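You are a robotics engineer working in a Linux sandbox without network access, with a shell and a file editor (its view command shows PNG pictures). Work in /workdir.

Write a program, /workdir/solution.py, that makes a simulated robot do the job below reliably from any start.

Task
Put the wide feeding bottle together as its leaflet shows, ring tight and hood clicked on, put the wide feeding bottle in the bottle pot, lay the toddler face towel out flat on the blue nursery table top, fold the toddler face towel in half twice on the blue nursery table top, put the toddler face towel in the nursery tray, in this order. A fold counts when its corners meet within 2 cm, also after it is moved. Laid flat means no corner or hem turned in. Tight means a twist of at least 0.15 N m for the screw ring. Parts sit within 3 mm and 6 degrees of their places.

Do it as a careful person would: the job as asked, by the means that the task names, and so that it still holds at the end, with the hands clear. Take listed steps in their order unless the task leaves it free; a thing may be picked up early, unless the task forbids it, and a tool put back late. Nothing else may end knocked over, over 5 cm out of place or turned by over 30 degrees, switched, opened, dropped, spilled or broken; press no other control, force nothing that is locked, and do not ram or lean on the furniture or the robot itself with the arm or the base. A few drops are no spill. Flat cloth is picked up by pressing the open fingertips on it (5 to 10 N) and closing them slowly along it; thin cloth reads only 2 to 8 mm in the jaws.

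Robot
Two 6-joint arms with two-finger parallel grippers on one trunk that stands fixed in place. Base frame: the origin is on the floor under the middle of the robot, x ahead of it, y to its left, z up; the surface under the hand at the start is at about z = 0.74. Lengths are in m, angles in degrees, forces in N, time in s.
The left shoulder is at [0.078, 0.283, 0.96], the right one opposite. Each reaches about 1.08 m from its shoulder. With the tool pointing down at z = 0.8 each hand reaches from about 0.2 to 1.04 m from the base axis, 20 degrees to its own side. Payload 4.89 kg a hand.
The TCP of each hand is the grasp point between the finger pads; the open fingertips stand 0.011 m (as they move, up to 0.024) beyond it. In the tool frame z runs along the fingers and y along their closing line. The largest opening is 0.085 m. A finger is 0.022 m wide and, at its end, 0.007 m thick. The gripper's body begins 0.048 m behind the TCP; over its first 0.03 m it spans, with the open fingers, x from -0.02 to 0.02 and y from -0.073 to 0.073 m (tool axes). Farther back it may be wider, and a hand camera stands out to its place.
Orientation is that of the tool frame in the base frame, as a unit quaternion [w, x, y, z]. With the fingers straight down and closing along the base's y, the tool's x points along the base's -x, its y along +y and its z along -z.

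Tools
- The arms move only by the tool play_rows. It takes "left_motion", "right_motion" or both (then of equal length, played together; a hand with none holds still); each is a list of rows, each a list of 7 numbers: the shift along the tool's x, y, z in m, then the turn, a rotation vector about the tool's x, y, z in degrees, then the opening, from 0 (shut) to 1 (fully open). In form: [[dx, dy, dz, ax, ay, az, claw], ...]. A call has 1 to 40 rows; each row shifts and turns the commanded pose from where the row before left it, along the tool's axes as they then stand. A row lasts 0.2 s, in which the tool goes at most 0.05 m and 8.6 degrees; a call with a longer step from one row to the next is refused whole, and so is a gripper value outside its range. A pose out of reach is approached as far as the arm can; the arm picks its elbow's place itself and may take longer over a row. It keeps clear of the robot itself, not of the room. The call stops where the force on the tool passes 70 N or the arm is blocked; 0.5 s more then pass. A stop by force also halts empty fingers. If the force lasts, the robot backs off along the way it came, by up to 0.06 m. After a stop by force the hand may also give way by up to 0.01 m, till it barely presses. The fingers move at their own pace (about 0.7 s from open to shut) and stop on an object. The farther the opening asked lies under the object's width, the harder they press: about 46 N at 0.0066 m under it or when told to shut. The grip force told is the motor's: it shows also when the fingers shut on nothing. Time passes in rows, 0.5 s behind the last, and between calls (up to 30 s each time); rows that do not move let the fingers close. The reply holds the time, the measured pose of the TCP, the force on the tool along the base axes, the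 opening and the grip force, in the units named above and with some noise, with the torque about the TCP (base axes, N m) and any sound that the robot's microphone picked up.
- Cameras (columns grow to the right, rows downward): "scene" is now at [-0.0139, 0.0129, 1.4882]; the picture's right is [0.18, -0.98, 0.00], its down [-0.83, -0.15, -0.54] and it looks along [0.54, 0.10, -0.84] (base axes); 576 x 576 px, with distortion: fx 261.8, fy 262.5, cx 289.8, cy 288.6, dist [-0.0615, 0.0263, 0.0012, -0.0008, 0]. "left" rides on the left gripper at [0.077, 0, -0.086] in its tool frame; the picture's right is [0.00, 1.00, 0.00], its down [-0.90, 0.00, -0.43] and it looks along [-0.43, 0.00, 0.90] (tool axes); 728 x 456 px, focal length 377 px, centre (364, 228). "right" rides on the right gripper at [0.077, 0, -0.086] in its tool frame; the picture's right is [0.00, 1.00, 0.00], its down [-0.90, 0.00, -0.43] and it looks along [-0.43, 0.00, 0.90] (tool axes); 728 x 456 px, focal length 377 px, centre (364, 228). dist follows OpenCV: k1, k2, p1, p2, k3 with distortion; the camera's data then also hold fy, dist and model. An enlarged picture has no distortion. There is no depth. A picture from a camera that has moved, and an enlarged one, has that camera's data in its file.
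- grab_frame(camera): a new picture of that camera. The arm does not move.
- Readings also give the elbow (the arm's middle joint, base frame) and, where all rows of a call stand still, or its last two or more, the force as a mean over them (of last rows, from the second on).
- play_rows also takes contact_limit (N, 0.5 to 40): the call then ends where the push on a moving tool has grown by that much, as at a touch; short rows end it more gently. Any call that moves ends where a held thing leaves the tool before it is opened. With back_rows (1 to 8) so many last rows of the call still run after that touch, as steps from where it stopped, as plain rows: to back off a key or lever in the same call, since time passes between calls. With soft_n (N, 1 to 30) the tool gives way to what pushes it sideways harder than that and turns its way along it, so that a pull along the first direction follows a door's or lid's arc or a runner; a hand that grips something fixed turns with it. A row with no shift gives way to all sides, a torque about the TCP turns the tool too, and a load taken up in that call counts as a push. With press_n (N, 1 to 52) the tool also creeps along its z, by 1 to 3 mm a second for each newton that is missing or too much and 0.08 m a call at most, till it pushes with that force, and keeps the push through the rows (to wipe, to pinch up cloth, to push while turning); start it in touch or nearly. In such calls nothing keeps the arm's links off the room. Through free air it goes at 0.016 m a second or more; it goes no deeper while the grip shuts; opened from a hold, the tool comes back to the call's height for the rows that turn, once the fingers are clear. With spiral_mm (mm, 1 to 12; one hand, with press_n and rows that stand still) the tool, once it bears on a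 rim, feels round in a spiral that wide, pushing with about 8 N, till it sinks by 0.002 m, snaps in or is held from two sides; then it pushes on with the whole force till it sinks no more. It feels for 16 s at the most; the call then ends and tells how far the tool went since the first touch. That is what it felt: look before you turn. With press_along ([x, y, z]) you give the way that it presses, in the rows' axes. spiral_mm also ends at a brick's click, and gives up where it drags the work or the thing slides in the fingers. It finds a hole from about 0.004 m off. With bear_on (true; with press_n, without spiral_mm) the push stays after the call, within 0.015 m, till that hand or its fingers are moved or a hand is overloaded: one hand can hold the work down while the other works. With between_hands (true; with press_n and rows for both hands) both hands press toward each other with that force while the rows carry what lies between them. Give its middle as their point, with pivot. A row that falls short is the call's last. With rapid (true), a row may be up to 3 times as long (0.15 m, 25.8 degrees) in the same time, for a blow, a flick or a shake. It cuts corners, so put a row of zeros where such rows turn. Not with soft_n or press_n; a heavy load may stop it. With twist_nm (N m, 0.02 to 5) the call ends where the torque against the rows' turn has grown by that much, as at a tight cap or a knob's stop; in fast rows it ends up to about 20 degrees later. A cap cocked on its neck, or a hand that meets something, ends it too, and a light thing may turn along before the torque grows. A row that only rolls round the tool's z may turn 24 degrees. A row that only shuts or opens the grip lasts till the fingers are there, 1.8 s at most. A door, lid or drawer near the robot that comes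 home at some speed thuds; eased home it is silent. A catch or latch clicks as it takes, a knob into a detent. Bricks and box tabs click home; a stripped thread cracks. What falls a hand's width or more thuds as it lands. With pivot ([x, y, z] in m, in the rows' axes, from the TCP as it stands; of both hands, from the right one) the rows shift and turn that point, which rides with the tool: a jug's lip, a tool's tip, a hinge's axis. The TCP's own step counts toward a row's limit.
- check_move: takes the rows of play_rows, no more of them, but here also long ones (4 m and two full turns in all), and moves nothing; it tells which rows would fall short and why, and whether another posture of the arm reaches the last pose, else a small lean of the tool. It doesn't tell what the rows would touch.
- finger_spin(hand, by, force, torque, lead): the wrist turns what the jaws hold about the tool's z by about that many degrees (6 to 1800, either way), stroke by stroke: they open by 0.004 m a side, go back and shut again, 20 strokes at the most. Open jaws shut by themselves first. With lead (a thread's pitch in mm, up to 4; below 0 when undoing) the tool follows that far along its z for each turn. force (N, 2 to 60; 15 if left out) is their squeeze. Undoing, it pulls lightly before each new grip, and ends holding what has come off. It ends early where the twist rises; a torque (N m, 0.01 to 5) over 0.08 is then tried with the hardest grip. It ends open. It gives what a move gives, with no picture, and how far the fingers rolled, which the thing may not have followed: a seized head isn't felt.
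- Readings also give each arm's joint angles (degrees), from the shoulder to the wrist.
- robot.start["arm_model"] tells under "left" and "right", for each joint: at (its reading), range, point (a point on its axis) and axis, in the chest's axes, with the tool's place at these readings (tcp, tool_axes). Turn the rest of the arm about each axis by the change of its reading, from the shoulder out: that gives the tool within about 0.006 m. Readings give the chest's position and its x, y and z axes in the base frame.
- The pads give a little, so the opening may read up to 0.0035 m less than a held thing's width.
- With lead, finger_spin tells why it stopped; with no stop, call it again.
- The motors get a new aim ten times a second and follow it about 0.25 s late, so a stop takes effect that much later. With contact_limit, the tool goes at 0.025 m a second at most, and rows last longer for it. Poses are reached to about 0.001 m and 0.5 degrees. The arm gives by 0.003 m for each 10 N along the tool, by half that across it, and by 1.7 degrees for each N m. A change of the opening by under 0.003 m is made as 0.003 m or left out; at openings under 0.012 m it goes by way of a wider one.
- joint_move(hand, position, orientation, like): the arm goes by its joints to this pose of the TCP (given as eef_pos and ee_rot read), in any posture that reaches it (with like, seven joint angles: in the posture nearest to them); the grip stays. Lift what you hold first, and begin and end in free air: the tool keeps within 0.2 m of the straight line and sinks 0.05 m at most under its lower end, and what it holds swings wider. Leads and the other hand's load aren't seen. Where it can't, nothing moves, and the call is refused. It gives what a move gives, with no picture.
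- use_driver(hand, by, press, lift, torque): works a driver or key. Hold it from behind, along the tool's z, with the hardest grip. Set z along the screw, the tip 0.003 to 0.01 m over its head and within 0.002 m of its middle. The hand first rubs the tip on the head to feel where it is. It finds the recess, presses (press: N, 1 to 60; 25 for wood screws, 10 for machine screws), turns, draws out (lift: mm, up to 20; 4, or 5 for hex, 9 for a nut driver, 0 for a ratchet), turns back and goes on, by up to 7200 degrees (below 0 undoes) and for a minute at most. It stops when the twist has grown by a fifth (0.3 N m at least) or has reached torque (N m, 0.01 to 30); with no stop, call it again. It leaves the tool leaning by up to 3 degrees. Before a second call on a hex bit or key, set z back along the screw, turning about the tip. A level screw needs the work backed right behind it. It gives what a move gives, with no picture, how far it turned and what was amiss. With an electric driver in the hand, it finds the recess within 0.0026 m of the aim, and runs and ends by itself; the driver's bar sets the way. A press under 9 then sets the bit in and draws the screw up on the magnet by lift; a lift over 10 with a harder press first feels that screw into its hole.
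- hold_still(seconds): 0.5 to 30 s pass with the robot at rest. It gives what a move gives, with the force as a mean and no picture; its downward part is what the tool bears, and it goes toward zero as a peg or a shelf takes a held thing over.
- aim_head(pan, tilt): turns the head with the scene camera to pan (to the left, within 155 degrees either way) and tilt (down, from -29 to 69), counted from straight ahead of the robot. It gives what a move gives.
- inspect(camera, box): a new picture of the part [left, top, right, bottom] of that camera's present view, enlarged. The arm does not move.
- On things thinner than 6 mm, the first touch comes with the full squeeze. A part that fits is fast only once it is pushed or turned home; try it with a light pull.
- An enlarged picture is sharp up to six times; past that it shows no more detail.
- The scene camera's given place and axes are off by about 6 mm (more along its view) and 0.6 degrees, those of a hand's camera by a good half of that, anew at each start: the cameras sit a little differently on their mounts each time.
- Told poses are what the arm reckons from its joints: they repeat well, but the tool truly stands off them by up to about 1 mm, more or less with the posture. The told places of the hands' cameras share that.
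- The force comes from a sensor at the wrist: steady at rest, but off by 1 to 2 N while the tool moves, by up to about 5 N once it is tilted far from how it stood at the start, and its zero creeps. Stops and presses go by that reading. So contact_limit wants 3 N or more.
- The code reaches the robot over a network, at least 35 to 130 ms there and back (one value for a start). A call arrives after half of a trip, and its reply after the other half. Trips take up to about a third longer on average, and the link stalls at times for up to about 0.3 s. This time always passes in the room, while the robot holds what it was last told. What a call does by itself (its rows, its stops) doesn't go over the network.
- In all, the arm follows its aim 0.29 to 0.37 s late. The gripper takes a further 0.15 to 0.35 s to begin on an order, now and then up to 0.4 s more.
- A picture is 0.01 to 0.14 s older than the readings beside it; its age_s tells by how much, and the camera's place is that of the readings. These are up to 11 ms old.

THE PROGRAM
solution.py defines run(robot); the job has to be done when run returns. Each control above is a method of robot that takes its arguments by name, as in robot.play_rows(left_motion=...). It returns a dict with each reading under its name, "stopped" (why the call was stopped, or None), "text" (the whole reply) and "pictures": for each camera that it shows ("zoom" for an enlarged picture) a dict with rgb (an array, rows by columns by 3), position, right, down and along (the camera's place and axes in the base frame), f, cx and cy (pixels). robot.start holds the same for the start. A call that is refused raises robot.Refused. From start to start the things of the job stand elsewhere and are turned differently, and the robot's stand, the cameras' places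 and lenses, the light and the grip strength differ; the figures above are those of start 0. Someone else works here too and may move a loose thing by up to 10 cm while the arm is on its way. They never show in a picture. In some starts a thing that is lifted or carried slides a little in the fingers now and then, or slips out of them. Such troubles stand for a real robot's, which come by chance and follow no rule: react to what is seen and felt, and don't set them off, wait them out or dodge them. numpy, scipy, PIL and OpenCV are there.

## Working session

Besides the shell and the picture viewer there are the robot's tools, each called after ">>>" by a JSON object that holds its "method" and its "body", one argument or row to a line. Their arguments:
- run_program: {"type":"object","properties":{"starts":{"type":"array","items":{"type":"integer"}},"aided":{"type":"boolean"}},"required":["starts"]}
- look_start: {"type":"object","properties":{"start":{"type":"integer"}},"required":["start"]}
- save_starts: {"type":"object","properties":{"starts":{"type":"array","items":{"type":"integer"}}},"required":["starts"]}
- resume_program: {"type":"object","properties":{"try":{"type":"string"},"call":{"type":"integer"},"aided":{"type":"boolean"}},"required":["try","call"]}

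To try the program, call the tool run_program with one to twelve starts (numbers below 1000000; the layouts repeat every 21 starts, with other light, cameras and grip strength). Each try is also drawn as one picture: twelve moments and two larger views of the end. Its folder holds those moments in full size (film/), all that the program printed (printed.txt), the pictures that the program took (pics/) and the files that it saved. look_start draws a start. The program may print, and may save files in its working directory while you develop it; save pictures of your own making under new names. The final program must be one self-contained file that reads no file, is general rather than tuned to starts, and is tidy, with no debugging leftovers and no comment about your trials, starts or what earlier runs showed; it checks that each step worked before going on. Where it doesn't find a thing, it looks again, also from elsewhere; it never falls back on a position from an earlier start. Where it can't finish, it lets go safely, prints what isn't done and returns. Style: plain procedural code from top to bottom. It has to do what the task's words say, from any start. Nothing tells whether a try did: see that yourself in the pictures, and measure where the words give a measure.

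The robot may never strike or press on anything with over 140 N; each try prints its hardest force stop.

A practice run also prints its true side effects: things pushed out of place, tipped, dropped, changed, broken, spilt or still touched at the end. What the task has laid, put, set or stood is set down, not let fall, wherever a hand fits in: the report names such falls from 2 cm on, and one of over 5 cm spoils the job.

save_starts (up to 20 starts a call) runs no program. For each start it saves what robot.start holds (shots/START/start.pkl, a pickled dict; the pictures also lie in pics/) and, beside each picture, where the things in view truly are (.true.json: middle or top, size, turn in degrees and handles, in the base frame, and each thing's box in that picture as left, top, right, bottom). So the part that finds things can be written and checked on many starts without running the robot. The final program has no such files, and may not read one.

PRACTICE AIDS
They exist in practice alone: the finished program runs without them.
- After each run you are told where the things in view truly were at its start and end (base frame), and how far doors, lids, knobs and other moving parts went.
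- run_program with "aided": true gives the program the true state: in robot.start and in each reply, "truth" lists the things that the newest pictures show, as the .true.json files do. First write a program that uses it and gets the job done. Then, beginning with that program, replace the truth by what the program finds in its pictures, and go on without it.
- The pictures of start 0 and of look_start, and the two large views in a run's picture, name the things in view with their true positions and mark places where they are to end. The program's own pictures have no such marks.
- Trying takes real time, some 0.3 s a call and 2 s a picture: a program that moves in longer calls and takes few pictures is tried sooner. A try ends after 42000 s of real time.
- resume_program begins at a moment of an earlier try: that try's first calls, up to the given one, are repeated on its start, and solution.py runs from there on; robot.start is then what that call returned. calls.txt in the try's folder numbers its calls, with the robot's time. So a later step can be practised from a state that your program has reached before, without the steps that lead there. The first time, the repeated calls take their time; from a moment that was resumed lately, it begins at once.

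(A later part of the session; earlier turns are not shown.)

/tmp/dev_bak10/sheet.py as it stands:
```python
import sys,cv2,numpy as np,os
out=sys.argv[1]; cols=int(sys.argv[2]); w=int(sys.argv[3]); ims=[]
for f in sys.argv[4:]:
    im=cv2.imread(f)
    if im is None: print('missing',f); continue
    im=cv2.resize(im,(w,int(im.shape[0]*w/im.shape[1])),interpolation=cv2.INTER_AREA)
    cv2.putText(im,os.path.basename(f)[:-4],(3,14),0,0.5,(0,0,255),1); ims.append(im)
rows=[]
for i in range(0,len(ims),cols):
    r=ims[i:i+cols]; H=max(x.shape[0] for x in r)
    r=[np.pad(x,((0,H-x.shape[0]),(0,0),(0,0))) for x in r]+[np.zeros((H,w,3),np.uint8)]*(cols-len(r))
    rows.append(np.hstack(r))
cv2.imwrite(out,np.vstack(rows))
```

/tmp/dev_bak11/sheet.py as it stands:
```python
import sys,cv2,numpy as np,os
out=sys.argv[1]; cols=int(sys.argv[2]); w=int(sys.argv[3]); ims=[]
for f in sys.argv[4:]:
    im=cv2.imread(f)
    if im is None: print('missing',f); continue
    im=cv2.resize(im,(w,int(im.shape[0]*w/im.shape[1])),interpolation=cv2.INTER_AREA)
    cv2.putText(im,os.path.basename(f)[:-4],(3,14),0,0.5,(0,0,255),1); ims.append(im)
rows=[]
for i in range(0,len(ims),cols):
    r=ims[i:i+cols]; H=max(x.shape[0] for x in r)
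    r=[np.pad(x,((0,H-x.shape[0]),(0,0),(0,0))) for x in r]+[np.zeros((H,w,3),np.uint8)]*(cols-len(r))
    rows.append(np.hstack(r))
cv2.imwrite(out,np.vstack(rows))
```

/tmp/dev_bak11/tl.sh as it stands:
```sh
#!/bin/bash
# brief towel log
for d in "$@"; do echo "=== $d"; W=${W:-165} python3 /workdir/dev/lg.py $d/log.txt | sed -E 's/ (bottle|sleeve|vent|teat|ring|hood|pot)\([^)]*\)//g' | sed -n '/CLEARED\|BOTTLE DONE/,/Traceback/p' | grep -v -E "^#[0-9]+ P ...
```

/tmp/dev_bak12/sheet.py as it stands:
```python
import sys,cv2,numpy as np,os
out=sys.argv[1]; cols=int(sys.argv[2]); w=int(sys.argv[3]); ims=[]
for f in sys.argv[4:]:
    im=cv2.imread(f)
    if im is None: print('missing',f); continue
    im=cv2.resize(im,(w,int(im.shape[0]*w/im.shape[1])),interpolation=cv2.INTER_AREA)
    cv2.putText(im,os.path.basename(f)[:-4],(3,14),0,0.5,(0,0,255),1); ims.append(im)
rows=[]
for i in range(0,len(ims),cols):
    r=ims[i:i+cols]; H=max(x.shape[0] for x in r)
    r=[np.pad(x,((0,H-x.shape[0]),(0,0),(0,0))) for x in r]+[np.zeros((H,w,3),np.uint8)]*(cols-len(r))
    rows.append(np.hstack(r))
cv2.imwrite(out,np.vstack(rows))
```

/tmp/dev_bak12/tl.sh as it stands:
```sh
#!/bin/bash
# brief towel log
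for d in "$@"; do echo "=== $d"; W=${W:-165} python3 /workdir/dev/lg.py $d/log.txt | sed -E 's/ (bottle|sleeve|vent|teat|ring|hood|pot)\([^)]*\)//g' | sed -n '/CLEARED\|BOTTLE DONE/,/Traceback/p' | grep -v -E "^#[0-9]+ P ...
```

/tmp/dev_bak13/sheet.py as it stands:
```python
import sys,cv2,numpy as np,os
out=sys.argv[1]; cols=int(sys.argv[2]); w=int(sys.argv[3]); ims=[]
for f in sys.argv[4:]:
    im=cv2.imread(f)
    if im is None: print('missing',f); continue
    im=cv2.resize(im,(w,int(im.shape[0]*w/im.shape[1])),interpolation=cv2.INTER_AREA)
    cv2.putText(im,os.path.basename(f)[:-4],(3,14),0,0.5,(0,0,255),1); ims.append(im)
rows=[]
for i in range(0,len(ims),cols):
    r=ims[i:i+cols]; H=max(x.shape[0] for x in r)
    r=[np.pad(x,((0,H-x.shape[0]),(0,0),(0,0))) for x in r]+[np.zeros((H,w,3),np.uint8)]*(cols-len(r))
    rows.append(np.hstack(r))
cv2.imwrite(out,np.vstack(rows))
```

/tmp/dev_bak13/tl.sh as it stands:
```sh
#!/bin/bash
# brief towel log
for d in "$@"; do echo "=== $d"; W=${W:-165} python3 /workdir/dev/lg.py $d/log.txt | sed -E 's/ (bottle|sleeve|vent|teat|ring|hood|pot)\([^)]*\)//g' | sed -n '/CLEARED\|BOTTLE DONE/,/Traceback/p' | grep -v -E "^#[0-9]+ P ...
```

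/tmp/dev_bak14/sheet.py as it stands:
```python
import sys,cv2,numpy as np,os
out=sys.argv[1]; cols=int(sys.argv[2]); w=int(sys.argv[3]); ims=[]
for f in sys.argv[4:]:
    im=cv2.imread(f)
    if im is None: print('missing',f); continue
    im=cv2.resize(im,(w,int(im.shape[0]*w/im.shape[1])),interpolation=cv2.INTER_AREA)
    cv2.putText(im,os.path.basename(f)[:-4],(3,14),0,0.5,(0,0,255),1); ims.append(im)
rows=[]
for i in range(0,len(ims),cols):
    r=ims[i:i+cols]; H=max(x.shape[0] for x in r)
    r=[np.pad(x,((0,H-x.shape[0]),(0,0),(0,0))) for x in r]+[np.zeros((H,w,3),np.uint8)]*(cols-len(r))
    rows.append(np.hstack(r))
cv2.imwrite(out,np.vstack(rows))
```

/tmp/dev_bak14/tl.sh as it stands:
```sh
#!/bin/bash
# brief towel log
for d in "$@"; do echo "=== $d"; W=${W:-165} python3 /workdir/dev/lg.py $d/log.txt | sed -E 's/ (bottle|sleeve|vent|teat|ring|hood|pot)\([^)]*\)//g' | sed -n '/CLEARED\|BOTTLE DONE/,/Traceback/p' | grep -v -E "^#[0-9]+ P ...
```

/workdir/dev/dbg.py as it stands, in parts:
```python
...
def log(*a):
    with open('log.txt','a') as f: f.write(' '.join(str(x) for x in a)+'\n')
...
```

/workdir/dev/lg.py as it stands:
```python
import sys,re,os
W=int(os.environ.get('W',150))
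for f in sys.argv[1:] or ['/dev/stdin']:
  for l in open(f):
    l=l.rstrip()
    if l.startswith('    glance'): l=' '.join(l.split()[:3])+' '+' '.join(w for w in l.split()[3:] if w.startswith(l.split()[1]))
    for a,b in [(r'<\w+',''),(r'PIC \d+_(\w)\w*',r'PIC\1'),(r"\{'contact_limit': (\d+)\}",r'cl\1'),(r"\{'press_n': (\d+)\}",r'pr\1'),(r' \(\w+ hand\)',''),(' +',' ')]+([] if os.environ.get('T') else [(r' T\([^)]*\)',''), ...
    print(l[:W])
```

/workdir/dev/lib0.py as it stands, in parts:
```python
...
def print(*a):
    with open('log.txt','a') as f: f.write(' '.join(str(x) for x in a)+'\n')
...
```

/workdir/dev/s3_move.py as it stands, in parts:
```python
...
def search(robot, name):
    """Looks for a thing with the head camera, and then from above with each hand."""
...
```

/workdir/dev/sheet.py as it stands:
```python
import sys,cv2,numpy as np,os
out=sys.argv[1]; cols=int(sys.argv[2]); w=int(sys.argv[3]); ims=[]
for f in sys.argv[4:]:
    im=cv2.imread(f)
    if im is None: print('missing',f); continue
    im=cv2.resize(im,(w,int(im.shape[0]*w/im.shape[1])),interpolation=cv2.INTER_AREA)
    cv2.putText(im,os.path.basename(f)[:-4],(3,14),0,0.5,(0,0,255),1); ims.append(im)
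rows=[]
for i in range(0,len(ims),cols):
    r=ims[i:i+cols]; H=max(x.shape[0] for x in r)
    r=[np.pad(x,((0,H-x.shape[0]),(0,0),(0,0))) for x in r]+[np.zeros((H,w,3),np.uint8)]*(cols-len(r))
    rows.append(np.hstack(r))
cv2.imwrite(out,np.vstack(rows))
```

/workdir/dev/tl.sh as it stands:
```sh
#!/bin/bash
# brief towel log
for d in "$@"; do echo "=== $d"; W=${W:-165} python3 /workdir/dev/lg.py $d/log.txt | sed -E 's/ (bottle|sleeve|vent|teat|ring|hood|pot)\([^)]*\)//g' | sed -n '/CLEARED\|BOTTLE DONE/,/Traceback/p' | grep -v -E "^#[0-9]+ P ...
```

>>> {"method": "run_program", "body": {
  "starts": [93,95,90,88,102,97],
  "aided": true
}}

```text
start 93: the program ran to its end; ended at 452 s after 257 calls; force stops 0; side effects: none; picture: runs/039_start93/film.png
truly, at the start (base frame, m): wide feeding bottle middle [0.691, -0.013, 0.792], turned 44.0 degrees; grip sleeve middle [0.457, 0.244, 0.756], turned -104.0 degrees; air vent middle [0.654, 0.157, 0.75], turned -111.0 degrees; amber teat middle [0.397, -0.01, 0.76], turned 16.0 degrees; screw ring middle [0.574, 0.181, 0.751], turned -174.0 degrees; teat hood middle [0.571, -0.018, 0.766], turned 88.0 degrees; bottle pot top [0.427, 0.091, 0.744], turned 123.0 degrees; toddler face towel middle [0.529, 0.474, 0.767], its own corners [[0.611, 0.504, 0.777], [0.617, 0.433, 0.749], [0.603, 0.452, 0.765], [0.46, 0.575, 0.747]], 27% lying open; blue nursery table top top [0.655, 0.15, 0.74], turned -90.0 degrees; nursery tray top [0.538, -0.214, 0.744], turned -74.0 degrees; nursery tray middle [0.538, -0.214, 0.757], turned -74.0 degrees; small towel basket middle [0.554, 0.516, 0.762], turned -71.0 degrees; bottle pot middle [0.427, 0.091, 0.77], turned 123.0 degrees; bottle leaflet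 middle [0.855, 0.197, 0.873], turned -90.0 degrees
truly, at the end (base frame, m): wide feeding bottle middle [0.329, -0.22, 0.796], turned 45.0 degrees; grip sleeve middle [0.456, -0.43, 0.756], turned -102.0 degrees; air vent middle [0.521, -0.43, 0.75], turned -111.0 degrees; amber teat middle [0.587, -0.43, 0.76], turned 2.0 degrees; screw ring middle [0.652, -0.43, 0.751], turned -168.0 degrees; teat hood middle [0.711, -0.43, 0.766], turned 88.0 degrees; bottle pot top [0.329, -0.217, 0.744], turned 127.0 degrees; toddler face towel middle [0.536, -0.216, 0.756], its own corners [[0.485, -0.292, 0.747], [0.494, -0.309, 0.75], [0.492, -0.308, 0.756], [0.485, -0.299, 0.764]], 27% lying open; blue nursery table top top [0.655, 0.15, 0.74], turned -90.0 degrees; nursery tray top [0.538, -0.214, 0.744], turned -74.0 degrees; small towel basket middle [0.554, 0.516, 0.762], turned -71.0 degrees; bottle pot middle [0.329, -0.217, 0.77], turned 127.0 degrees; nursery tray middle [0.538, -0.214, 0.757], turned -74.0 degrees

start 95: the program ran to its end; ended at 455 s after 260 calls; force stops 0; side effects: none; picture: runs/039_start95/film.png
truly, at the start (base frame, m): wide feeding bottle middle [0.347, -0.123, 0.792], turned -6.0 degrees; grip sleeve middle [0.487, 0.125, 0.756], turned 92.0 degrees; air vent middle [0.603, -0.005, 0.75], turned 161.0 degrees; amber teat middle [0.478, -0.174, 0.76], turned 97.0 degrees; screw ring middle [0.504, -0.09, 0.751], turned 96.0 degrees; teat hood middle [0.619, -0.101, 0.766], turned 62.0 degrees; bottle pot top [0.406, 0.032, 0.744], turned 100.0 degrees; toddler face towel middle [0.531, 0.325, 0.766], its own corners [[0.611, 0.354, 0.776], [0.62, 0.283, 0.747], [0.603, 0.299, 0.758], [0.468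, 0.424, 0.747]], 26% lying open; blue nursery table top top [0.655, 0.0, 0.74], turned -90.0 degrees; nursery tray top [0.487, -0.363, 0.744], turned -88.0 degrees; bottle pot middle [0.406, 0.032, 0.77], turned 100.0 degrees; small towel basket middle [0.55, 0.355, 0.762], turned -120.0 degrees; nursery tray middle [0.487, -0.363, 0.757], turned -88.0 degrees; bottle leaflet middle [0.826, -0.108, 0.873], turned -106.0 degrees
truly, at the end (base frame, m): wide feeding bottle middle [0.344, -0.123, 0.792], turned -8.0 degrees; grip sleeve middle [0.468, -0.57, 0.756], turned 96.0 degrees; air vent middle [0.532, -0.573, 0.75], turned 162.0 degrees; amber teat middle [0.597, -0.572, 0.76], turned 78.0 degrees; screw ring middle [0.66, -0.573, 0.751], turned 97.0 degrees; teat hood middle [0.728, -0.57, 0.766], turned 64.0 degrees; bottle pot top [0.406, 0.032, 0.744], turned 100.0 degrees; toddler face towel middle [0.604, -0.023, 0.743], its own corners [[0.701, -0.209, 0.759], [0.449, -0.167, 0.743], [0.502, 0.167, 0.746], [0.763, 0.117, 0.748]], 100% lying open; blue nursery table top top [0.655, 0.0, 0.74], turned -90.0 degrees; nursery tray top [0.487, -0.363, 0.744], turned -88.0 degrees; bottle leaflet middle [0.826, -0.108, 0.873], turned -106.0 degrees; nursery tray middle [0.487, -0.363, 0.757], turned -88.0 degrees; small towel basket middle [0.55, 0.355, 0.762], turned -120.0 degrees; bottle pot middle [0.406, 0.032, 0.77], turned 100.0 degrees
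0, in play
    READING.update(robot.play_rows(**rows, **options))
                   ~~~~~~~~~~~~~~~^^^^^^^^^^^^^^^^^^^
  File "solution.py", line 1748, in call
    if _tm.time()-_T0>CAP: raise RuntimeError('wall cap')
                           ^^^^^^^^^^^^^^^^^^^^^^^^^^^^^^
RuntimeError: wall cap

start 90: the program ran to its end; ended at 495 s after 294 calls; force stops 0; side effects: none; picture: runs/039_start90/film.png
truly, at the start (base frame, m): wide feeding bottle middle [0.609, 0.069, 0.792], turned 103.0 degrees; grip sleeve middle [0.435, 0.153, 0.756], turned -90.0 degrees; air vent middle [0.571, 0.185, 0.75], turned 9.0 degrees; amber teat middle [0.512, -0.062, 0.76], turned -162.0 degrees; screw ring middle [0.354, 0.049, 0.751], turned -8.0 degrees; teat hood middle [0.494, 0.069, 0.766], turned 174.0 degrees; bottle pot top [0.369, -0.248, 0.744], turned -110.0 degrees; toddler face towel middle [0.529, 0.426, 0.767], its own corners [[0.611, 0.455, 0.776], [0.62, 0.383, 0.747], [0.602, 0.406, 0.762], [0.461, 0.524, 0.747]], 26% lying open; blue nursery table top top [0.655, 0.1, 0.74], turned -90.0 degrees; nursery tray top [0.583, -0.267, 0.744], turned -88.0 degrees; nursery tray middle [0.583, -0.267, 0.757], turned -88.0 degrees; bottle pot middle [0.369, -0.248, 0.77], turned -110.0 degrees; small towel basket middle [0.539, 0.457, 0.762], turned -93.0 degrees; bottle leaflet middle [0.848, 0.052, 0.873], turned -83.0 degrees
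truly, at the end (base frame, m): wide feeding bottle middle [0.369, -0.249, 0.796], turned 104.0 degrees; grip sleeve middle [0.465, -0.48, 0.756], turned -13.0 degrees; air vent middle [0.528, -0.478, 0.75], turned 34.0 degrees; amber teat middle [0.596, -0.481, 0.76], turned -163.0 degrees; screw ring middle [0.661, -0.48, 0.751], turned -9.0 degrees; teat hood middle [0.726, -0.48, 0.766], turned 174.0 degrees; bottle pot top [0.369, -0.248, 0.744], turned -110.0 degrees; toddler face towel middle [0.587, -0.262, 0.758], its own corners [[0.527, -0.333, 0.747], [0.557, -0.349, 0.751], [0.511, -0.327, 0.754], [0.517, -0.346, 0.749]], 26% lying open; blue nursery table top top [0.655, 0.1, 0.74], turned -90.0 degrees; nursery tray top [0.583, -0.267, 0.744], turned -88.0 degrees; small towel basket middle [0.539, 0.457, 0.762], turned -93.0 degrees; bottle pot middle [0.369, -0.248, 0.77], turned -110.0 degrees; nursery tray middle [0.583, -0.267, 0.757], turned -88.0 degrees

start 88: the program ran to its end; ended at 455 s after 245 calls; force stops 0; side effects: face towel is still touched; picture: runs/039_start88/film.png
truly, at the start (base frame, m): wide feeding bottle middle [0.639, 0.11, 0.792], turned -15.0 degrees; grip sleeve middle [0.539, -0.026, 0.756], turned 35.0 degrees; air vent middle [0.58, 0.186, 0.75], turned -144.0 degrees; amber teat middle [0.774, 0.07, 0.76], turned 114.0 degrees; screw ring middle [0.643, -0.003, 0.751], turned 153.0 degrees; teat hood middle [0.757, -0.114, 0.766], turned -74.0 degrees; toddler face towel middle [0.629, 0.373, 0.765], its own corners [[0.711, 0.403, 0.776], [0.72, 0.332, 0.748], [0.703, 0.354, 0.759], [0.563, 0.454, 0.777]], 28% lying open; blue nursery table top top [0.755, 0.05, 0.74], turned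 -90.0 degrees; nursery tray top [0.689, -0.291, 0.744], turned -91.0 degrees; nursery tray middle [0.689, -0.291, 0.757], turned -91.0 degrees; bottle pot middle [0.465, -0.193, 0.77], turned -113.0 degrees; small towel basket middle [0.622, 0.36, 0.762], turned -81.0 degrees
truly, at the end (base frame, m): wide feeding bottle middle [0.431, -0.334, 0.796], turned -15.0 degrees; grip sleeve middle [0.56, -0.502, 0.756], turned 34.0 degrees; air vent middle [0.625, -0.504, 0.75], turned -70.0 degrees; amber teat middle [0.72, 0.092, 0.76], turned 114.0 degrees; screw ring middle [0.758, -0.503, 0.751], turned 153.0 degrees; teat hood middle [0.823, -0.505, 0.766], turned -75.0 degrees; toddler face towel middle [0.589, 0.015, 1.08], its own corners [[0.583, -0.092, 1.161], [0.603, -0.096, 0.915], [0.534, -0.034, 1.116], [0.591, 0.178, 1.176]], 18% lying open; blue nursery table top top [0.755, 0.05, 0.74], turned -90.0 degrees; nursery tray top [0.689, -0.291, 0.744], turned -91.0 degrees
0, in play
    READING.update(robot.play_rows(**rows, **options))
                   ~~~~~~~~~~~~~~~^^^^^^^^^^^^^^^^^^^
  File "solution.py", line 1748, in call
    if _tm.time()-_T0>CAP: raise RuntimeError('wall cap')
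                           ^^^^^^^^^^^^^^^^^^^^^^^^^^^^^^
RuntimeError: wall cap

start 102: the program ran to its end; ended at 402 s after 239 calls; force stops 0; side effects: none; picture: runs/039_start102/film.png
truly, at the start (base frame, m): wide feeding bottle middle [0.653, -0.011, 0.792], turned -140.0 degrees; grip sleeve middle [0.595, 0.103, 0.756], turned -91.0 degrees; air vent middle [0.758, 0.177, 0.75], turned 146.0 degrees; amber teat middle [0.614, -0.085, 0.76], turned 1.0 degrees; screw ring middle [0.762, 0.094, 0.751], turned 74.0 degrees; teat hood middle [0.789, 0.006, 0.766], turned -28.0 degrees; bottle pot top [0.635, -0.278, 0.744], turned -120.0 degrees; toddler face towel middle [0.679, 0.373, 0.765], its own corners [[0.764, 0.4, 0.773], [0.771, 0.332, 0.753], [0.757, 0.355, 0.766], [0.605, 0.474, 0.747]], 28% lying open; blue nursery table top top [0.805, 0.05, 0.74], turned -90.0 degrees; nursery tray top [0.826, -0.255, 0.744], turned -91.0 degrees; small towel basket middle [0.674, 0.362, 0.762], turned -105.0 degrees; bottle pot middle [0.635, -0.278, 0.77], turned -120.0 degrees
truly, at the end (base frame, m): wide feeding bottle middle [0.489, -0.329, 0.796], turned -126.0 degrees; grip sleeve middle [0.605, -0.446, 0.756], turned -77.0 degrees; air vent middle [0.67, 0.594, 0.75], turned -154.0 degrees; amber teat middle [0.735, -0.447, 0.76], turned -15.0 degrees; screw ring middle [0.801, 0.593, 0.751], turned 105.0 degrees; teat hood middle [0.867, -0.442, 0.766], turned 93.0 degrees; bottle pot top [0.493, -0.325, 0.744], turned -125.0 degrees; toddler face towel middle [0.827, -0.25, 0.756], its own corners [[0.773, -0.319, 0.747], [0.768, -0.333, 0.751], [0.764, -0.333, 0.756], [0.747, -0.312, 0.759]], 28% lying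 open; blue nursery table top top [0.805, 0.05, 0.74], turned -90.0 degrees; nursery tray top [0.826, -0.255, 0.744], turned -91.0 degrees; bottle pot middle [0.493, -0.325, 0.77], turned -125.0 degrees; small towel basket middle [0.674, 0.362, 0.762], turned -105.0 degrees

start 97: the program ran to its end; ended at 452 s after 268 calls; force stops 0; side effects: none; picture: runs/039_start97/film.png
truly, at the start (base frame, m): wide feeding bottle middle [0.589, 0.302, 0.792], turned -22.0 degrees; grip sleeve middle [0.383, 0.132, 0.756], turned -32.0 degrees; air vent middle [0.571, 0.199, 0.75], turned 162.0 degrees; amber teat middle [0.515, 0.083, 0.76], turned -68.0 degrees; screw ring middle [0.617, 0.083, 0.751], turned 99.0 degrees; teat hood middle [0.283, 0.066, 0.766], turned -74.0 degrees; bottle pot top [0.297, -0.122, 0.744], turned -78.0 degrees; toddler face towel middle [0.479, 0.478, 0.769], its own corners [[0.56, 0.504, 0.776], [0.57, 0.433, 0.748], [0.553, 0.456, 0.77], [0.408, 0.574, 0.747]], 25% lying open; blue nursery table top top [0.605, 0.15, 0.74], turned -90.0 degrees; nursery tray top [0.595, -0.189, 0.744], turned -79.0 degrees; small towel basket middle [0.482, 0.52, 0.762], turned -99.0 degrees; nursery tray middle [0.595, -0.189, 0.757], turned -79.0 degrees; bottle pot middle [0.297, -0.122, 0.77], turned -78.0 degrees; bottle leaflet middle [0.804, 0.209, 0.873], turned -81.0 degrees
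truly, at the end (base frame, m): wide feeding bottle middle [0.283, -0.233, 0.796], turned -22.0 degrees; grip sleeve middle [0.416, -0.385, 0.756], turned -33.0 degrees; air vent middle [0.48, -0.383, 0.75], turned 131.0 degrees; amber teat middle [0.546, -0.383, 0.76], turned -74.0 degrees; screw ring middle [0.613, -0.383, 0.751], turned 101.0 degrees; teat hood middle [0.677, -0.385, 0.766], turned -75.0 degrees; bottle pot top [0.283, -0.23, 0.744], turned -70.0 degrees; toddler face towel middle [0.599, -0.19, 0.756], its own corners [[0.549, -0.266, 0.747], [0.557, -0.285, 0.75], [0.557, -0.285, 0.757], [0.532, -0.266, 0.76]], 29% lying open; blue nursery table top top [0.605, 0.15, 0.74], turned -90.0 degrees; nursery tray top [0.595, -0.189, 0.744], turned -79.0 degrees; small towel basket middle [0.482, 0.52, 0.762], turned -99.0 degrees; bottle pot middle [0.283, -0.23, 0.77], turned -70.0 degrees
```

```bash
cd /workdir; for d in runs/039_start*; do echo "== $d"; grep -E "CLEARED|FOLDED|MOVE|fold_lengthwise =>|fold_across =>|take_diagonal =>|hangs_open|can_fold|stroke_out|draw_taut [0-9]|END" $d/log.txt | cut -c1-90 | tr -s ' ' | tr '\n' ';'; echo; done
```

```text
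== runs/039_start102
CLEARED; take_diagonal => True; draw_taut 0.436; draw_taut 0.290; hangs_open => True; can_fold => True; fold_lengthwise => 10,3,13,3; fold_across => 17;FOLDED;MOVE thin right 0.0088;MOVE thin right 0.0092;MOVE no room near;MOVE left 0.06 17 12 table jaws 11.9 inward 0.2,-1;MOVE thin right 0.0109;MOVE right 0.06 10 -12 table jaws 11.6 inward -0.4,0.9;MOVE near 0.06 20 -18 tray jaws 13.9 inward 0.9,0.3;END wall 4513;
== runs/039_start88
CLEARED; take_diagonal => True; draw_taut 0.417; draw_taut 0.289; hangs_open => False; draw_taut 0.292; hangs_open => False; take_diagonal => True; draw_taut 0.437; draw_taut 0.294; hangs_open => False; draw_taut 0.297; hangs_open => False; take_diagonal => True; draw_taut 0.440; draw_taut 0.293; hangs_open => False; draw_taut 0.299; hangs_open => False; take_diagonal => True; draw_taut 0.424;END wall 6019;
== runs/039_start90
CLEARED; take_diagonal => True; draw_taut 0.439; draw_taut 0.314; hangs_open => True; can_fold => True; fold_lengthwise => 9,12,15,-2; fold_across => 22;FOLDED;MOVE near 0.05 15 12 table jaws 11.6 inward 1,-0.2;MOVE thin right 0.0104;MOVE thin right 0.0108;MOVE thin left 0.0108;MOVE left 0.06 17 12 table jaws 12.8 inward -0.1,-1;MOVE thin near 0.0088;MOVE near 0.06 10 -12 table jaws 12.0 inward 1,0.2;MOVE thin right 0.0112;MOVE right 0.06 20 -3 tray jaws 12.0 inward -0.1,1;END wall 5691;
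== runs/039_start93
CLEARED; take_diagonal => True; draw_taut 0.431; draw_taut 0.302; hangs_open => True; can_fold => True; fold_lengthwise => 1,5,15,-11; fold_across => 19;FOLDED;MOVE thin right 0.0088;MOVE thin right 0.0099;MOVE thin near 0.0083;MOVE thin near 0.0091;MOVE left 0.06 17 12 table jaws 12.0 inward -0,-1;MOVE thin right 0.0112;MOVE thin right 0.0112;MOVE thin near 0.0109;MOVE near 0.06 20 1 tray jaws 14.4 inward 1,0.3;END wall 5003;
== runs/039_start95
CLEARED; take_diagonal => False; take_diagonal => True; draw_taut 0.434; draw_taut 0.301; hangs_open => False; draw_taut 0.301; hangs_open => False; take_diagonal => True; draw_taut 0.440; draw_taut 0.310; hangs_open => True; draw_taut 0.302; hangs_open => True; can_fold => False; draw_taut 0.300; hangs_open => True;END wall 6004;
== runs/039_start97
CLEARED; take_diagonal => True; draw_taut 0.440; draw_taut 0.312; hangs_open => False; draw_taut 0.313; hangs_open => True; can_fold => False; draw_taut 0.312; hangs_open => True; can_fold => True; fold_lengthwise => 13,1,12,-10; fold_across => 24;FOLDED;MOVE no room right;MOVE thin near 0.0088;MOVE thin near 0.0092;MOVE left 0.06 17 12 table jaws 14.0 inward 0,-1;MOVE thin right 0.0108;MOVE right 0.06 10 -12 table jaws 12.0 inward -0.3,1;MOVE near 0.06 20 8 tray jaws 12.8 inward 1,0.1;END wall 5108;
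```

```bash
cd /workdir && cat > dev/mv.py <<'EOF'
"""corner offsets (toward right end; toward near side) before and after each move"""
import sys,re,numpy as np
for d in sys.argv[1:]:
    L=open(d+'/log.txt').read().split('\n'); last=None; order=None; on=False; print('==',d)
    yaw=None; pend='folded'
    for l in L:
        m=re.search(r'PIC (\S+).* towel (.*) open',l)
        if m: c=np.array([[float(x) for x in t.split(',')] for t in re.findall(r'\(([^)]*)\)',m.group(2))]); last=c
        if l.startswith('FOLDED'): on=True; order=np.argsort(last[:,2])
        if on and l.startswith('MOVE'): pend=l[5:]
        if on and 'look_at_towel area' in l or on and l.startswith('END'):
            pts=np.array([[float(x) for x in t.split(',')] for t in re.findall(r'\(([^|)]*)\|',l)])
            o=last[order,:2]-last[order[0],:2]; o=np.c_[-o[:,1],-o[:,0]]
            sp=np.linalg.norm(o-o[:,None],axis=-1).max()
            print(pend[:42].ljust(43),' '.join('(%3.0f,%3.0f)'%tuple(v) for v in o[1:]),'spread %2.0f'%sp,last[order,2].astype(int))
EOF
python3 dev/mv.py runs/039_start{93,90,102,97}
```

```text
== runs/039_start93
folded                                      ( 18,-11) ( 16, -3) ( 11, -5) spread 21 [743 749 752 762]
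thin right 0.0088                           ( 17, -8) ( 16, -2) ( 11, -0) spread 19 [743 745 752 762]
thin right 0.0099                           ( 17, -7) ( 15,  1) ( 11,  1) spread 18 [743 746 752 761]
thin near 0.0083                            ( 22,-10) ( 20, -2) ( 14,  1) spread 24 [743 746 750 759]
thin near 0.0091                            ( 22, -8) ( 20, -1) ( 14,  3) spread 23 [743 745 749 758]
left 0.06 17 12 table jaws 12.0 inward -0,  ( 14, -9) ( 15, -4) (  5,  2) spread 17 [743 746 751 761]
thin right 0.0112                           ( 13, -3) ( 13,  1) (  2, 11) spread 18 [743 748 753 761]
thin right 0.0112                           ( 13, -1) ( 13,  3) (  4, 14) spread 17 [743 748 752 759]
thin near 0.0109                            ( 15,-11) ( 15, -6) (  6,  4) spread 19 [743 748 753 758]
near 0.06 20 1 tray jaws 14.4 inward 1,0.3  ( 17, -9) ( 16, -7) (  7, -0) spread 19 [747 750 756 764]
== runs/039_start90
folded                                      ( 13, -2) ( 15,  6) (  3, -1) spread 16 [743 747 752 767]
near 0.05 15 12 table jaws 11.6 inward 1,-  ( 14,-11) ( 27, -1) ( 15,  2) spread 27 [743 746 749 759]
thin right 0.0104                           ( 21,-14) ( 27,  1) ( 17,  4) spread 27 [743 743 746 757]
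thin right 0.0108                           ( 19,-16) ( 25,  4) ( 15,  7) spread 25 [743 743 744 756]
thin left 0.0108                            ( 20,-16) ( 25,  4) ( 15,  6) spread 26 [743 743 744 755]
left 0.06 17 12 table jaws 12.8 inward -0.  (  7, 39) ( 19, 39) ( -3, 56) spread 56 [742 743 749 754]
thin near 0.0088                            (  7, 38) ( 22, 35) (  1, 49) spread 49 [742 744 753 754]
near 0.06 10 -12 table jaws 12.0 inward 1,  (-13, 33) ( -4, 43) (-23, 50) spread 55 [743 743 745 749]
thin right 0.0112                           (-14, 31) ( -7, 44) (-26, 50) spread 56 [743 743 744 749]
right 0.06 20 -3 tray jaws 12.0 inward -0.  (-16, 30) ( -3, 40) (-22, 46) spread 51 [751 747 749 754]
== runs/039_start102
folded                                      ( 13, -0) ( 16,  1) (  5, -2) spread 16 [743 749 755 762]
thin right 0.0088                           ( 14, -0) ( 15,  2) (  2,  6) spread 15 [743 749 755 761]
thin right 0.0092                           ( 14, -4) ( 15, -0) (  3,  9) spread 17 [743 749 755 762]
no room near                                ( 14, -4) ( 15, -0) (  3,  9) spread 17 [743 749 755 762]
left 0.06 17 12 table jaws 11.9 inward 0.2  ( 11, -9) ( 17,-11) (  2,  6) spread 23 [743 748 755 760]
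thin right 0.0109                           ( 10, -3) ( 13, -5) ( -1, 15) spread 24 [743 749 755 759]
right 0.06 10 -12 table jaws 11.6 inward -  ( 12,  5) ( 16,  5) ( -0, 21) spread 23 [743 746 751 758]
near 0.06 20 -18 tray jaws 13.9 inward 0.9  ( 14,  5) ( 14,  9) ( -7, 26) spread 30 [747 751 756 759]
== runs/039_start97
folded                                      (  9,-13) ( 15,-15) (  2, -7) spread 21 [743 751 760 763]
no room right                               (  9,-13) ( 15,-15) (  2, -7) spread 21 [743 751 760 763]
thin near 0.0088                            ( 17,-10) ( 23,-12) (  8,  1) spread 26 [743 749 757 760]
thin near 0.0092                            ( 24, -9) ( 29,-12) ( 11,  3) spread 31 [743 745 753 758]
left 0.06 17 12 table jaws 14.0 inward 0,-  ( 17,-11) ( 18,-16) (  4,  3) spread 24 [743 749 755 759]
thin right 0.0108                           ( 15, -3) ( 15, -9) (  2, 11) spread 24 [743 748 755 759]
right 0.06 10 -12 table jaws 12.0 inward -  ( 18,  4) ( 18, -4) ( -0, 17) spread 28 [743 746 754 758]
near 0.06 20 8 tray jaws 12.8 inward 1,0.1  ( 19, -8) ( 19, -8) ( -0, 17) spread 31 [747 750 757 760]
```

```bash
cd /workdir && W=170 dev/tl.sh runs/039_start88 | cut -c1-170 | head -120
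```

```text
=== runs/039_start88
CLEARED
 look_at_towel area 0.0258 (543,389|93) (560,354|105) (599,288|71) (675,285|77) (726,388|134) (730,421|119) (736,419|28) (747,463|103) (607,470|117) (591,474|32)
 pinch_corners => False
 look_at_towel area 0.0237 (524,369|106) (536,337|103) (573,277|70) (646,274|79) (695,372|138) (698,403|121) (704,401|29) (715,444|99) (582,450|129) (564,454|52)
#51 116s tip R(639,-3.8,1290.3) o5.1
 change_hands length 0.169
#63 135s tip L(540.4,-50.1,1090.5) o2.7
 take_diagonal => True
 draw_taut 0.417
#66 150s draw_out:1377 L(632.4,225.7,820.1) o2.7 F0 R(665.9,-158.8,819.2) o3.2 F0.4
#67 PICs towel (519,2,743) (660,-166,775) (534,54,745) (631,249,847) open 0.33
 corner_below d(-1.9,12.2) 91
#77 PICs towel (548,-11,757) (657,-134,745) (529,48,746) (631,249,847) open 0.37
 pinch_corners => True
 draw_taut 0.289
#81 PICs towel (580,-130,1144) (601,-100,928) (563,-53,1120) (583,188,1199) open 0.17
#82 PICs towel (580,-130,1144) (599,-105,930) (566,-53,1120) (583,188,1199) open 0.18
 hangs_open => False
#84 178s shake:1402 L(582.4,156.8,1170.4) o2.7 F0.1 R(582.9,-102.3,1168.8) o4.3 F-0.2
 draw_taut 0.292
#87 PICs towel (580,-130,1144) (605,-92,928) (562,-52,1131) (582,186,1200) open 0.17
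#88 PICs towel (580,-130,1144) (600,-92,927) (562,-52,1131) (582,186,1200) open 0.17
 hangs_open => False
#101 205s tip R(659.7,63.1,1105.3) o2.4
 change_hands length 0.335
#114 223s tip L(627.1,0.1,1090.5) o2.7
 take_diagonal => True
 draw_taut 0.437
#117 237s draw_out:1377 L(631.3,234.8,820.7) o2.7 F0.6 R(668.1,-168.5,820.1) o2.4 F0.4
#118 PICs towel (483,-19,748) (669,-177,788) (555,94,750) (630,262,799) open 0.42
 corner_below d(-0.9,8) 93
#128 PICs towel (524,-26,773) (707,-135,748) (544,95,769) (630,262,799) open 0.52
 pinch_corners => True
 draw_taut 0.294
#132 PICs towel (582,-128,1163) (624,-108,931) (614,69,1014) (583,199,1147) open 0.16
#133 PICs towel (582,-128,1163) (625,-107,931) (617,78,1010) (583,199,1147) open 0.16
 hangs_open => False
#135 264s shake:1402 L(581.6,160.1,1170.1) o2.7 F-0.2 R(582.1,-104.9,1169.5) o5.9 F-0.1
 draw_taut 0.297
#138 PICs towel (582,-128,1163) (591,-108,927) (663,84,1019) (583,200,1147) open 0.14
#139 PICs towel (582,-128,1163) (598,-108,927) (662,89,1017) (584,200,1147) open 0.15
 hangs_open => False
#152 290s tip R(648,46.8,1089.6) o2.4
 change_hands length 0.348
#165 313s tip L(533.8,-16.8,1095.7) o4.3
 take_diagonal => True
 draw_taut 0.440
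#168 328s draw_out:1377 L(631,237.9,819.9) o4.3 F0.2 R(667.4,-170.8,819.3) o2.4 F-0.3
#169 PICs towel (511,-12,749) (669,-189,811) (543,64,745) (630,256,845) open 0.35
 corner_below d(-1.8,13) 96
#179 PICs towel (550,-15,773) (657,-135,748) (534,58,753) (630,256,845) open 0.39
 pinch_corners => True
 draw_taut 0.293
#183 PICs towel (583,-126,1162) (593,-119,925) (551,-52,1153) (582,191,1191) open 0.18
#184 PICs towel (583,-126,1162) (595,-119,925) (550,-52,1155) (582,191,1191) open 0.18
 hangs_open => False
#186 354s shake:1402 L(581.7,159.3,1170.1) o3.2 F-0.3 R(582.1,-104.1,1168.5) o6.5 F-0.4
 draw_taut 0.299
#189 PICs towel (583,-129,1162) (611,-107,925) (581,-9,1095) (582,195,1191) open 0.16
#190 PICs towel (583,-129,1162) (605,-108,924) (582,-10,1095) (582,195,1191) open 0.16
 hangs_open => False
#203 378s tip R(648.1,47.2,1089.9) o2.4
 change_hands length 0.348
#216 399s tip L(574.2,-5,1122.9) o4.9
 change_hands length 0.314
#229 420s tip R(568.8,14.6,1107.8) o2.7
 take_diagonal => True
 draw_taut 0.424
#232 435s draw_out:1377 L(632.6,228.8,819.2) o4.9 F0 R(666.3,-163.6,819.8) o2.7 F-0.3
#233 PICs towel (516,3,753) (668,-176,820) (534,90,744) (637,271,826) open 0.35
 corner_below d(-3.8,11) 98
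#243 PICs towel (557,-1,769) (664,-125,743) (527,84,745) (638,272,826) open 0.39
 pinch_corners => True
Traceback (most recent call last):
```

```bash
cd /workdir && ls runs/039_start88/*.jpg | sed 's/.*\///' | tr '\n' ' ' | cut -c1-1800; cd runs/039_start88; python3 ../../dev/sheet.py /tmp/a.png 4 400 067*.jpg 07[0-9]*.jpg 081*.jpg 118*.jpg 12[0-9]*.jpg 132*.jpg 169*.jpg 17[0-9]*.jpg 183*.jpg
```

```text
002_s_begin_experiment.jpg 003_s_survey_begin.jpg 015_r_glance_close_on.jpg 018_r_close_on_clear_parts.jpg 021_r_glance_put_in_pot.jpg 024_r_put_in_pot_clear_parts.jpg 029_s_look_at_towel_spread_towel.jpg 030_s_look_at_towel_spread_towel.jpg 031_s_look_at_towel_pinch_middle.jpg 032_s_look_at_towel_pinch_middle.jpg 035_l_pinch_middle_take_up.jpg 044_r_take_lowest_tip_take_lowest_tip.jpg 046_r_take_lowest_tip_take_lowest_tip.jpg 048_r_take_lowest_tip_take_lowest_tip.jpg 050_r_take_lowest_tip_take_lowest_tip.jpg 056_l_take_lowest_tip_take_lowest_tip.jpg 058_l_take_lowest_tip_take_lowest_tip.jpg 060_l_take_lowest_tip_take_lowest_tip.jpg 062_l_take_lowest_tip_take_lowest_tip.jpg 067_s_take_long_hem_spread_towel.jpg 071_r_corner_below_pinch_corners.jpg 077_s_pinch_pinch_corners.jpg 081_s_draw_taut_lay_flat.jpg 082_s_lay_flat_spread_towel.jpg 087_s_draw_taut_lay_flat.jpg 088_s_lay_flat_spread_towel.jpg 094_r_take_lowest_tip_take_lowest_tip.jpg 096_r_take_lowest_tip_take_lowest_tip.jpg 098_r_take_lowest_tip_take_lowest_tip.jpg 100_r_take_lowest_tip_take_lowest_tip.jpg 107_l_take_lowest_tip_take_lowest_tip.jpg 109_l_take_lowest_tip_take_lowest_tip.jpg 111_l_take_lowest_tip_take_lowest_tip.jpg 113_l_take_lowest_tip_take_lowest_tip.jpg 118_s_take_long_hem_spread_towel.jpg 122_r_corner_below_pinch_corners.jpg 128_s_pinch_pinch_corners.jpg 132_s_draw_taut_lay_flat.jpg 133_s_lay_flat_spread_towel.jpg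 138_s_draw_taut_lay_flat.jpg 139_s_lay_flat_spread_towel.jpg 145_r_take_lowest_tip_take_lowest_tip.jpg 147_r_take_lowest_tip_take_lowest_tip.jpg 149_r_take_lowest_tip_take_lowest_tip.jpg 151_r_take_lowest_tip_take_lowest_tip.jpg 158_l_take_lowest_tip_take_lowest_tip.jpg 160_l_take_lowest_tip_take_lowest_tip.jpg 162_l_take_lowest_tip_take_lowest_tip.jpg 164_l_take_lowest_tip_take_lowest_t
```

View /tmp/a.png

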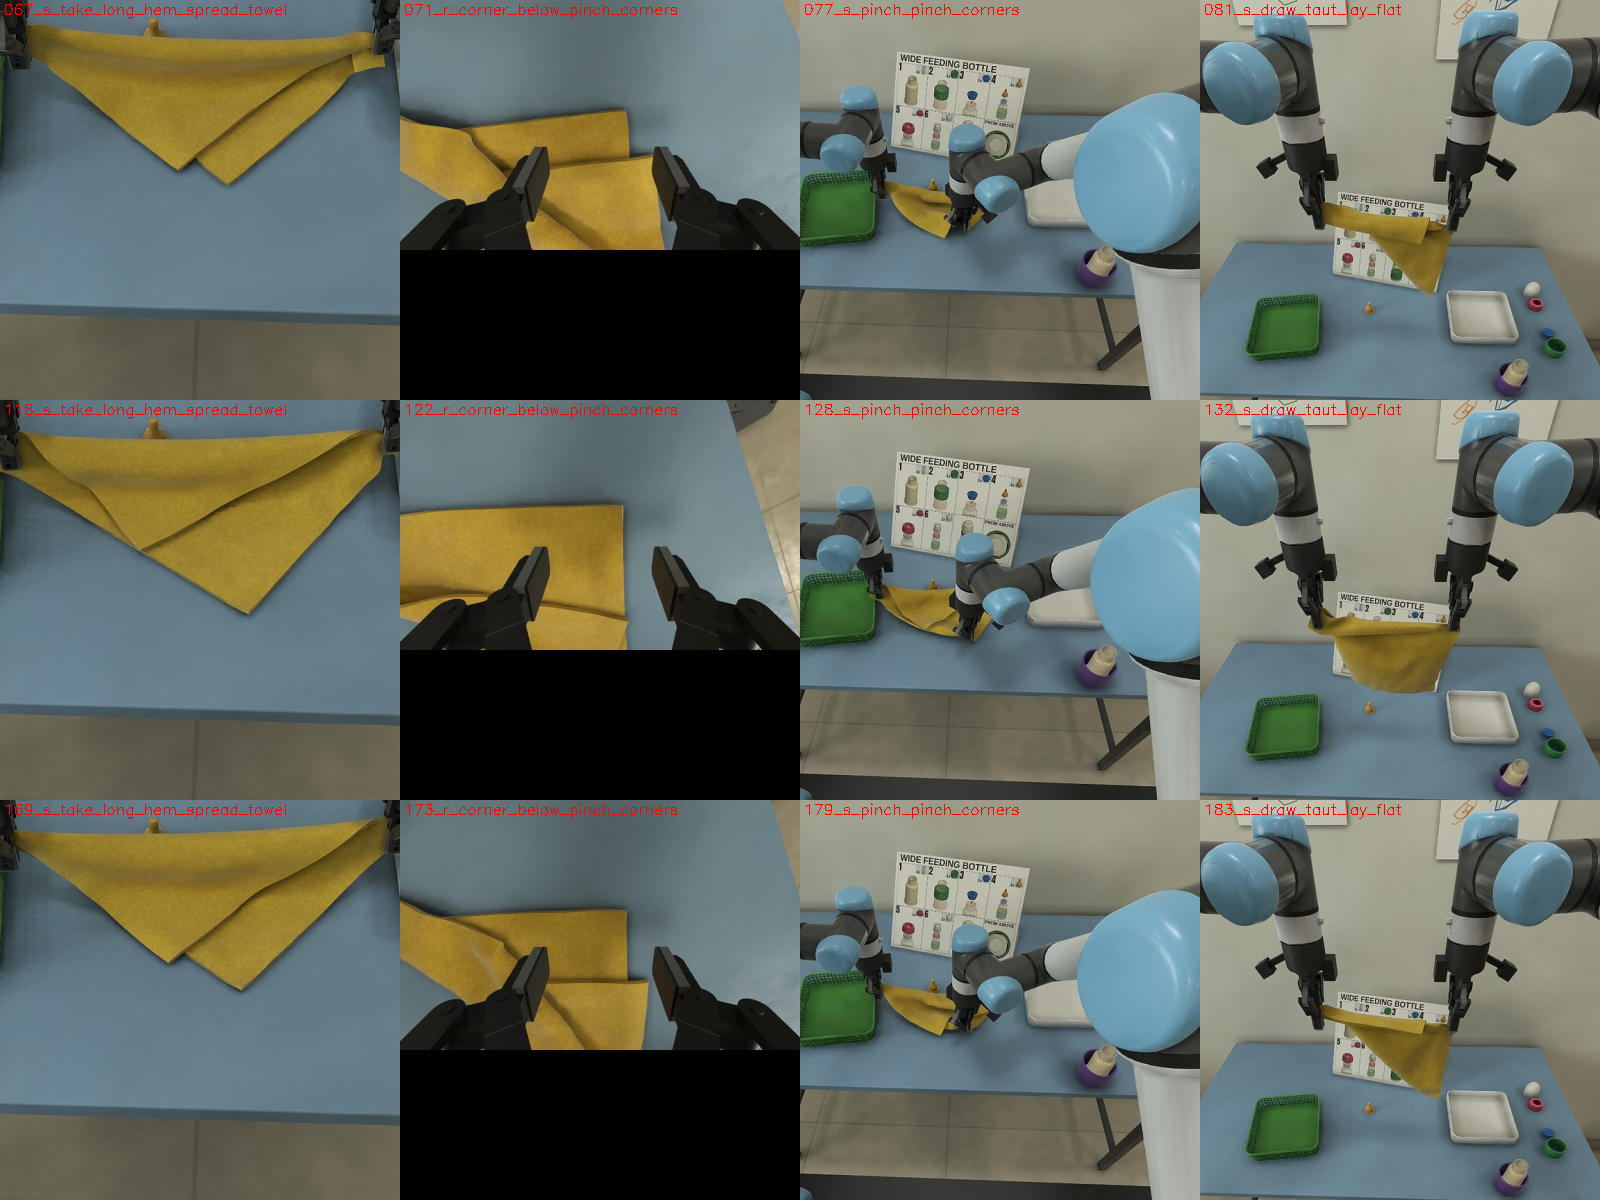

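```bash
cd /workdir && W=170 dev/tl.sh runs/039_start95 | cut -c1-170 | head -90; cd runs/039_start95; python3 ../../dev/sheet.py /tmp/a.png 5 320 $(ls *.jpg | grep -E "take_long_hem|draw_taut_lay|s_look_at_towel" | awk '/look_at/{n++; if(n%2) next} {print}')
```

```text
=== runs/039_start95
CLEARED
 look_at_towel area 0.0228 (448,335|96) (472,313|144) (503,295|140) (520,285|118) (553,266|135) (599,255|61) (615,284|37) (629,342|147) (630,370|137) (637,371|25) (645,41
 pinch_corners => False
 look_at_towel area 0.0209 (428,321|104) (454,297|142) (496,274|135) (529,254|140) (573,245|58) (587,272|32) (601,327|154) (602,354|145) (608,355|32) (617,398|98) (482,40
#40 89s tip R(571.3,6.1,1287.2) o4.6
 change_hands length 0.157
#52 106s tip L(542.4,-12.1,1171.4) o4.6
 change_hands length 0.267
#65 127s tip R(606,1,1193.9) o3.4
 change_hands length 0.248
#78 143s tip L(569.1,-22.8,1157.1) o2.3
 change_hands length 0.276
#91 161s tip R(549.1,-2.2,1151.9) o4.9
 change_hands length 0.290
#104 177s tip L(614.9,12.1,1144.5) o2.7
 change_hands length 0.298
 take_diagonal => False
#114 PICs towel (668,108,748) (572,-51,742) (514,-116,746) (556,-153,743) open 0.36
 look_at_towel area 0.0338 (558,-152|123) (735,78|90) (675,108|96) (444,-45|97)
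 pinch_corners => False
#135 236s tip L(554.6,-90.4,1216) o2.3
 change_hands length 0.217
#147 252s tip R(622.4,15.1,1096.4) o2.7
 take_diagonal => True
 draw_taut 0.434
#150 266s draw_out:1377 L(702.4,176.7,820) o2.3 F-0.2 R(598.2,-215.5,820.1) o2.3 F0.1
#151 PICs towel (591,-238,818) (502,-23,743) (708,199,820) (563,51,743) open 0.37
 corner_below d(0.1,9) 94
#161 PICs towel (602,-190,746) (529,-46,763) (708,199,820) (551,47,762) open 0.42
 pinch_corners => True
 draw_taut 0.301
#165 PICs towel (607,-156,926) (584,-170,1152) (584,172,1169) (601,-69,1122) open 0.16
#166 PICs towel (608,-158,927) (584,-170,1152) (584,172,1169) (603,-69,1121) open 0.17
 hangs_open => False
#168 292s shake:1402 L(584.3,133.4,1170.4) o2.3 F0.6 R(584.9,-137.7,1168.9) o4.9 F0.1
 draw_taut 0.301
#171 PICs towel (597,-150,926) (583,-170,1152) (584,171,1169) (572,-21,1060) open 0.15
#172 PICs towel (596,-151,926) (583,-170,1152) (584,171,1169) (575,-21,1059) open 0.16
 hangs_open => False
#185 320s tip R(630.8,82.6,1103.8) o3.4
 change_hands length 0.330
#198 338s tip L(540.3,-43.7,1086.2) o4.2
 take_diagonal => True
 draw_taut 0.440
#201 352s draw_out:1377 L(703.8,178.4,819.3) o4.2 F-0.7 R(596.5,-217.6,818.9) o3.4 F-0.1
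#202 PICs towel (592,-233,791) (544,-58,743) (710,200,821) (539,83,743) open 0.35
 corner_below d(-2.6,-13.2) 94
#212 PICs towel (592,-233,791) (532,-70,743) (720,165,744) (582,72,779) open 0.4
 pinch_corners => True
 draw_taut 0.310
#216 PICs towel (584,-165,1140) (612,-167,986) (578,156,927) (584,160,1169) open 0.12
#217 PICs towel (584,-165,1140) (613,-165,986) (585,157,926) (584,160,1169) open 0.12
 hangs_open => True
#218 381s draw_out:1377 L(723.9,119.4,780.9) o4.2 F0.7 R(644.6,-176.4,778.8) o3.4 F-0.1
#221 PICs towel (634,-176,753) (486,-162,743) (505,176,745) (741,131,774) open 0.83
 look_at_towel area 0.0759 (488,-161|93) (698,-181|89) (774,133|33) (508,176|88)
 corner_below d(-3,-2.5) 90
 corner_below d(-2,-0.5) 93
#232 PICs towel (635,-175,753) (525,-158,756) (546,159,772) (730,138,775) open 0.71
 pinch_corners => True
 draw_taut 0.302
#236 PICs towel (613,-163,918) (584,-168,1146) (584,159,1162) (591,170,927) open 0.11
#237 PICs towel (613,-163,917) (584,-168,1146) (584,159,1162) (586,169,927) open 0.1
 hangs_open => True
#238 414s draw_out:1377 L(723.2,115.8,781) o4.6 F0.3 R(645.7,-172.7,780.5) o4.2 F-0.2
#241 PICs towel (482,-141,743) (676,-191,756) (765,127,744) (514,192,743) open 0.92
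 look_at_towel area 0.0808 (463,-138|87) (688,-192|88) (766,126|102) (516,192|89)
 can_fold => False
 corner_below d(-2.6,-1.5) 89
 corner_below d(-6.7,2.5) 86
#253 PICs towel (497,-141,770) (667,-191,756) (760,128,743) (553,180,763) open 0.81
 pinch_corners => True
 draw_taut 0.300
#257 PICs towel (583,-176,1155) (618,-181,957) (568,142,922) (583,158,1153) open 0.12
#258 PICs towel (583,-176,1155) (616,-183,957) (572,142,923) (583,158,1153) open 0.12
 hangs_open => True
#259 452s draw_out:1377 L(722.9,107,780.4) o4.6 F1.3 R(645.2,-179.9,779.8) o8.7 F0.2
Traceback (most recent call last):
```

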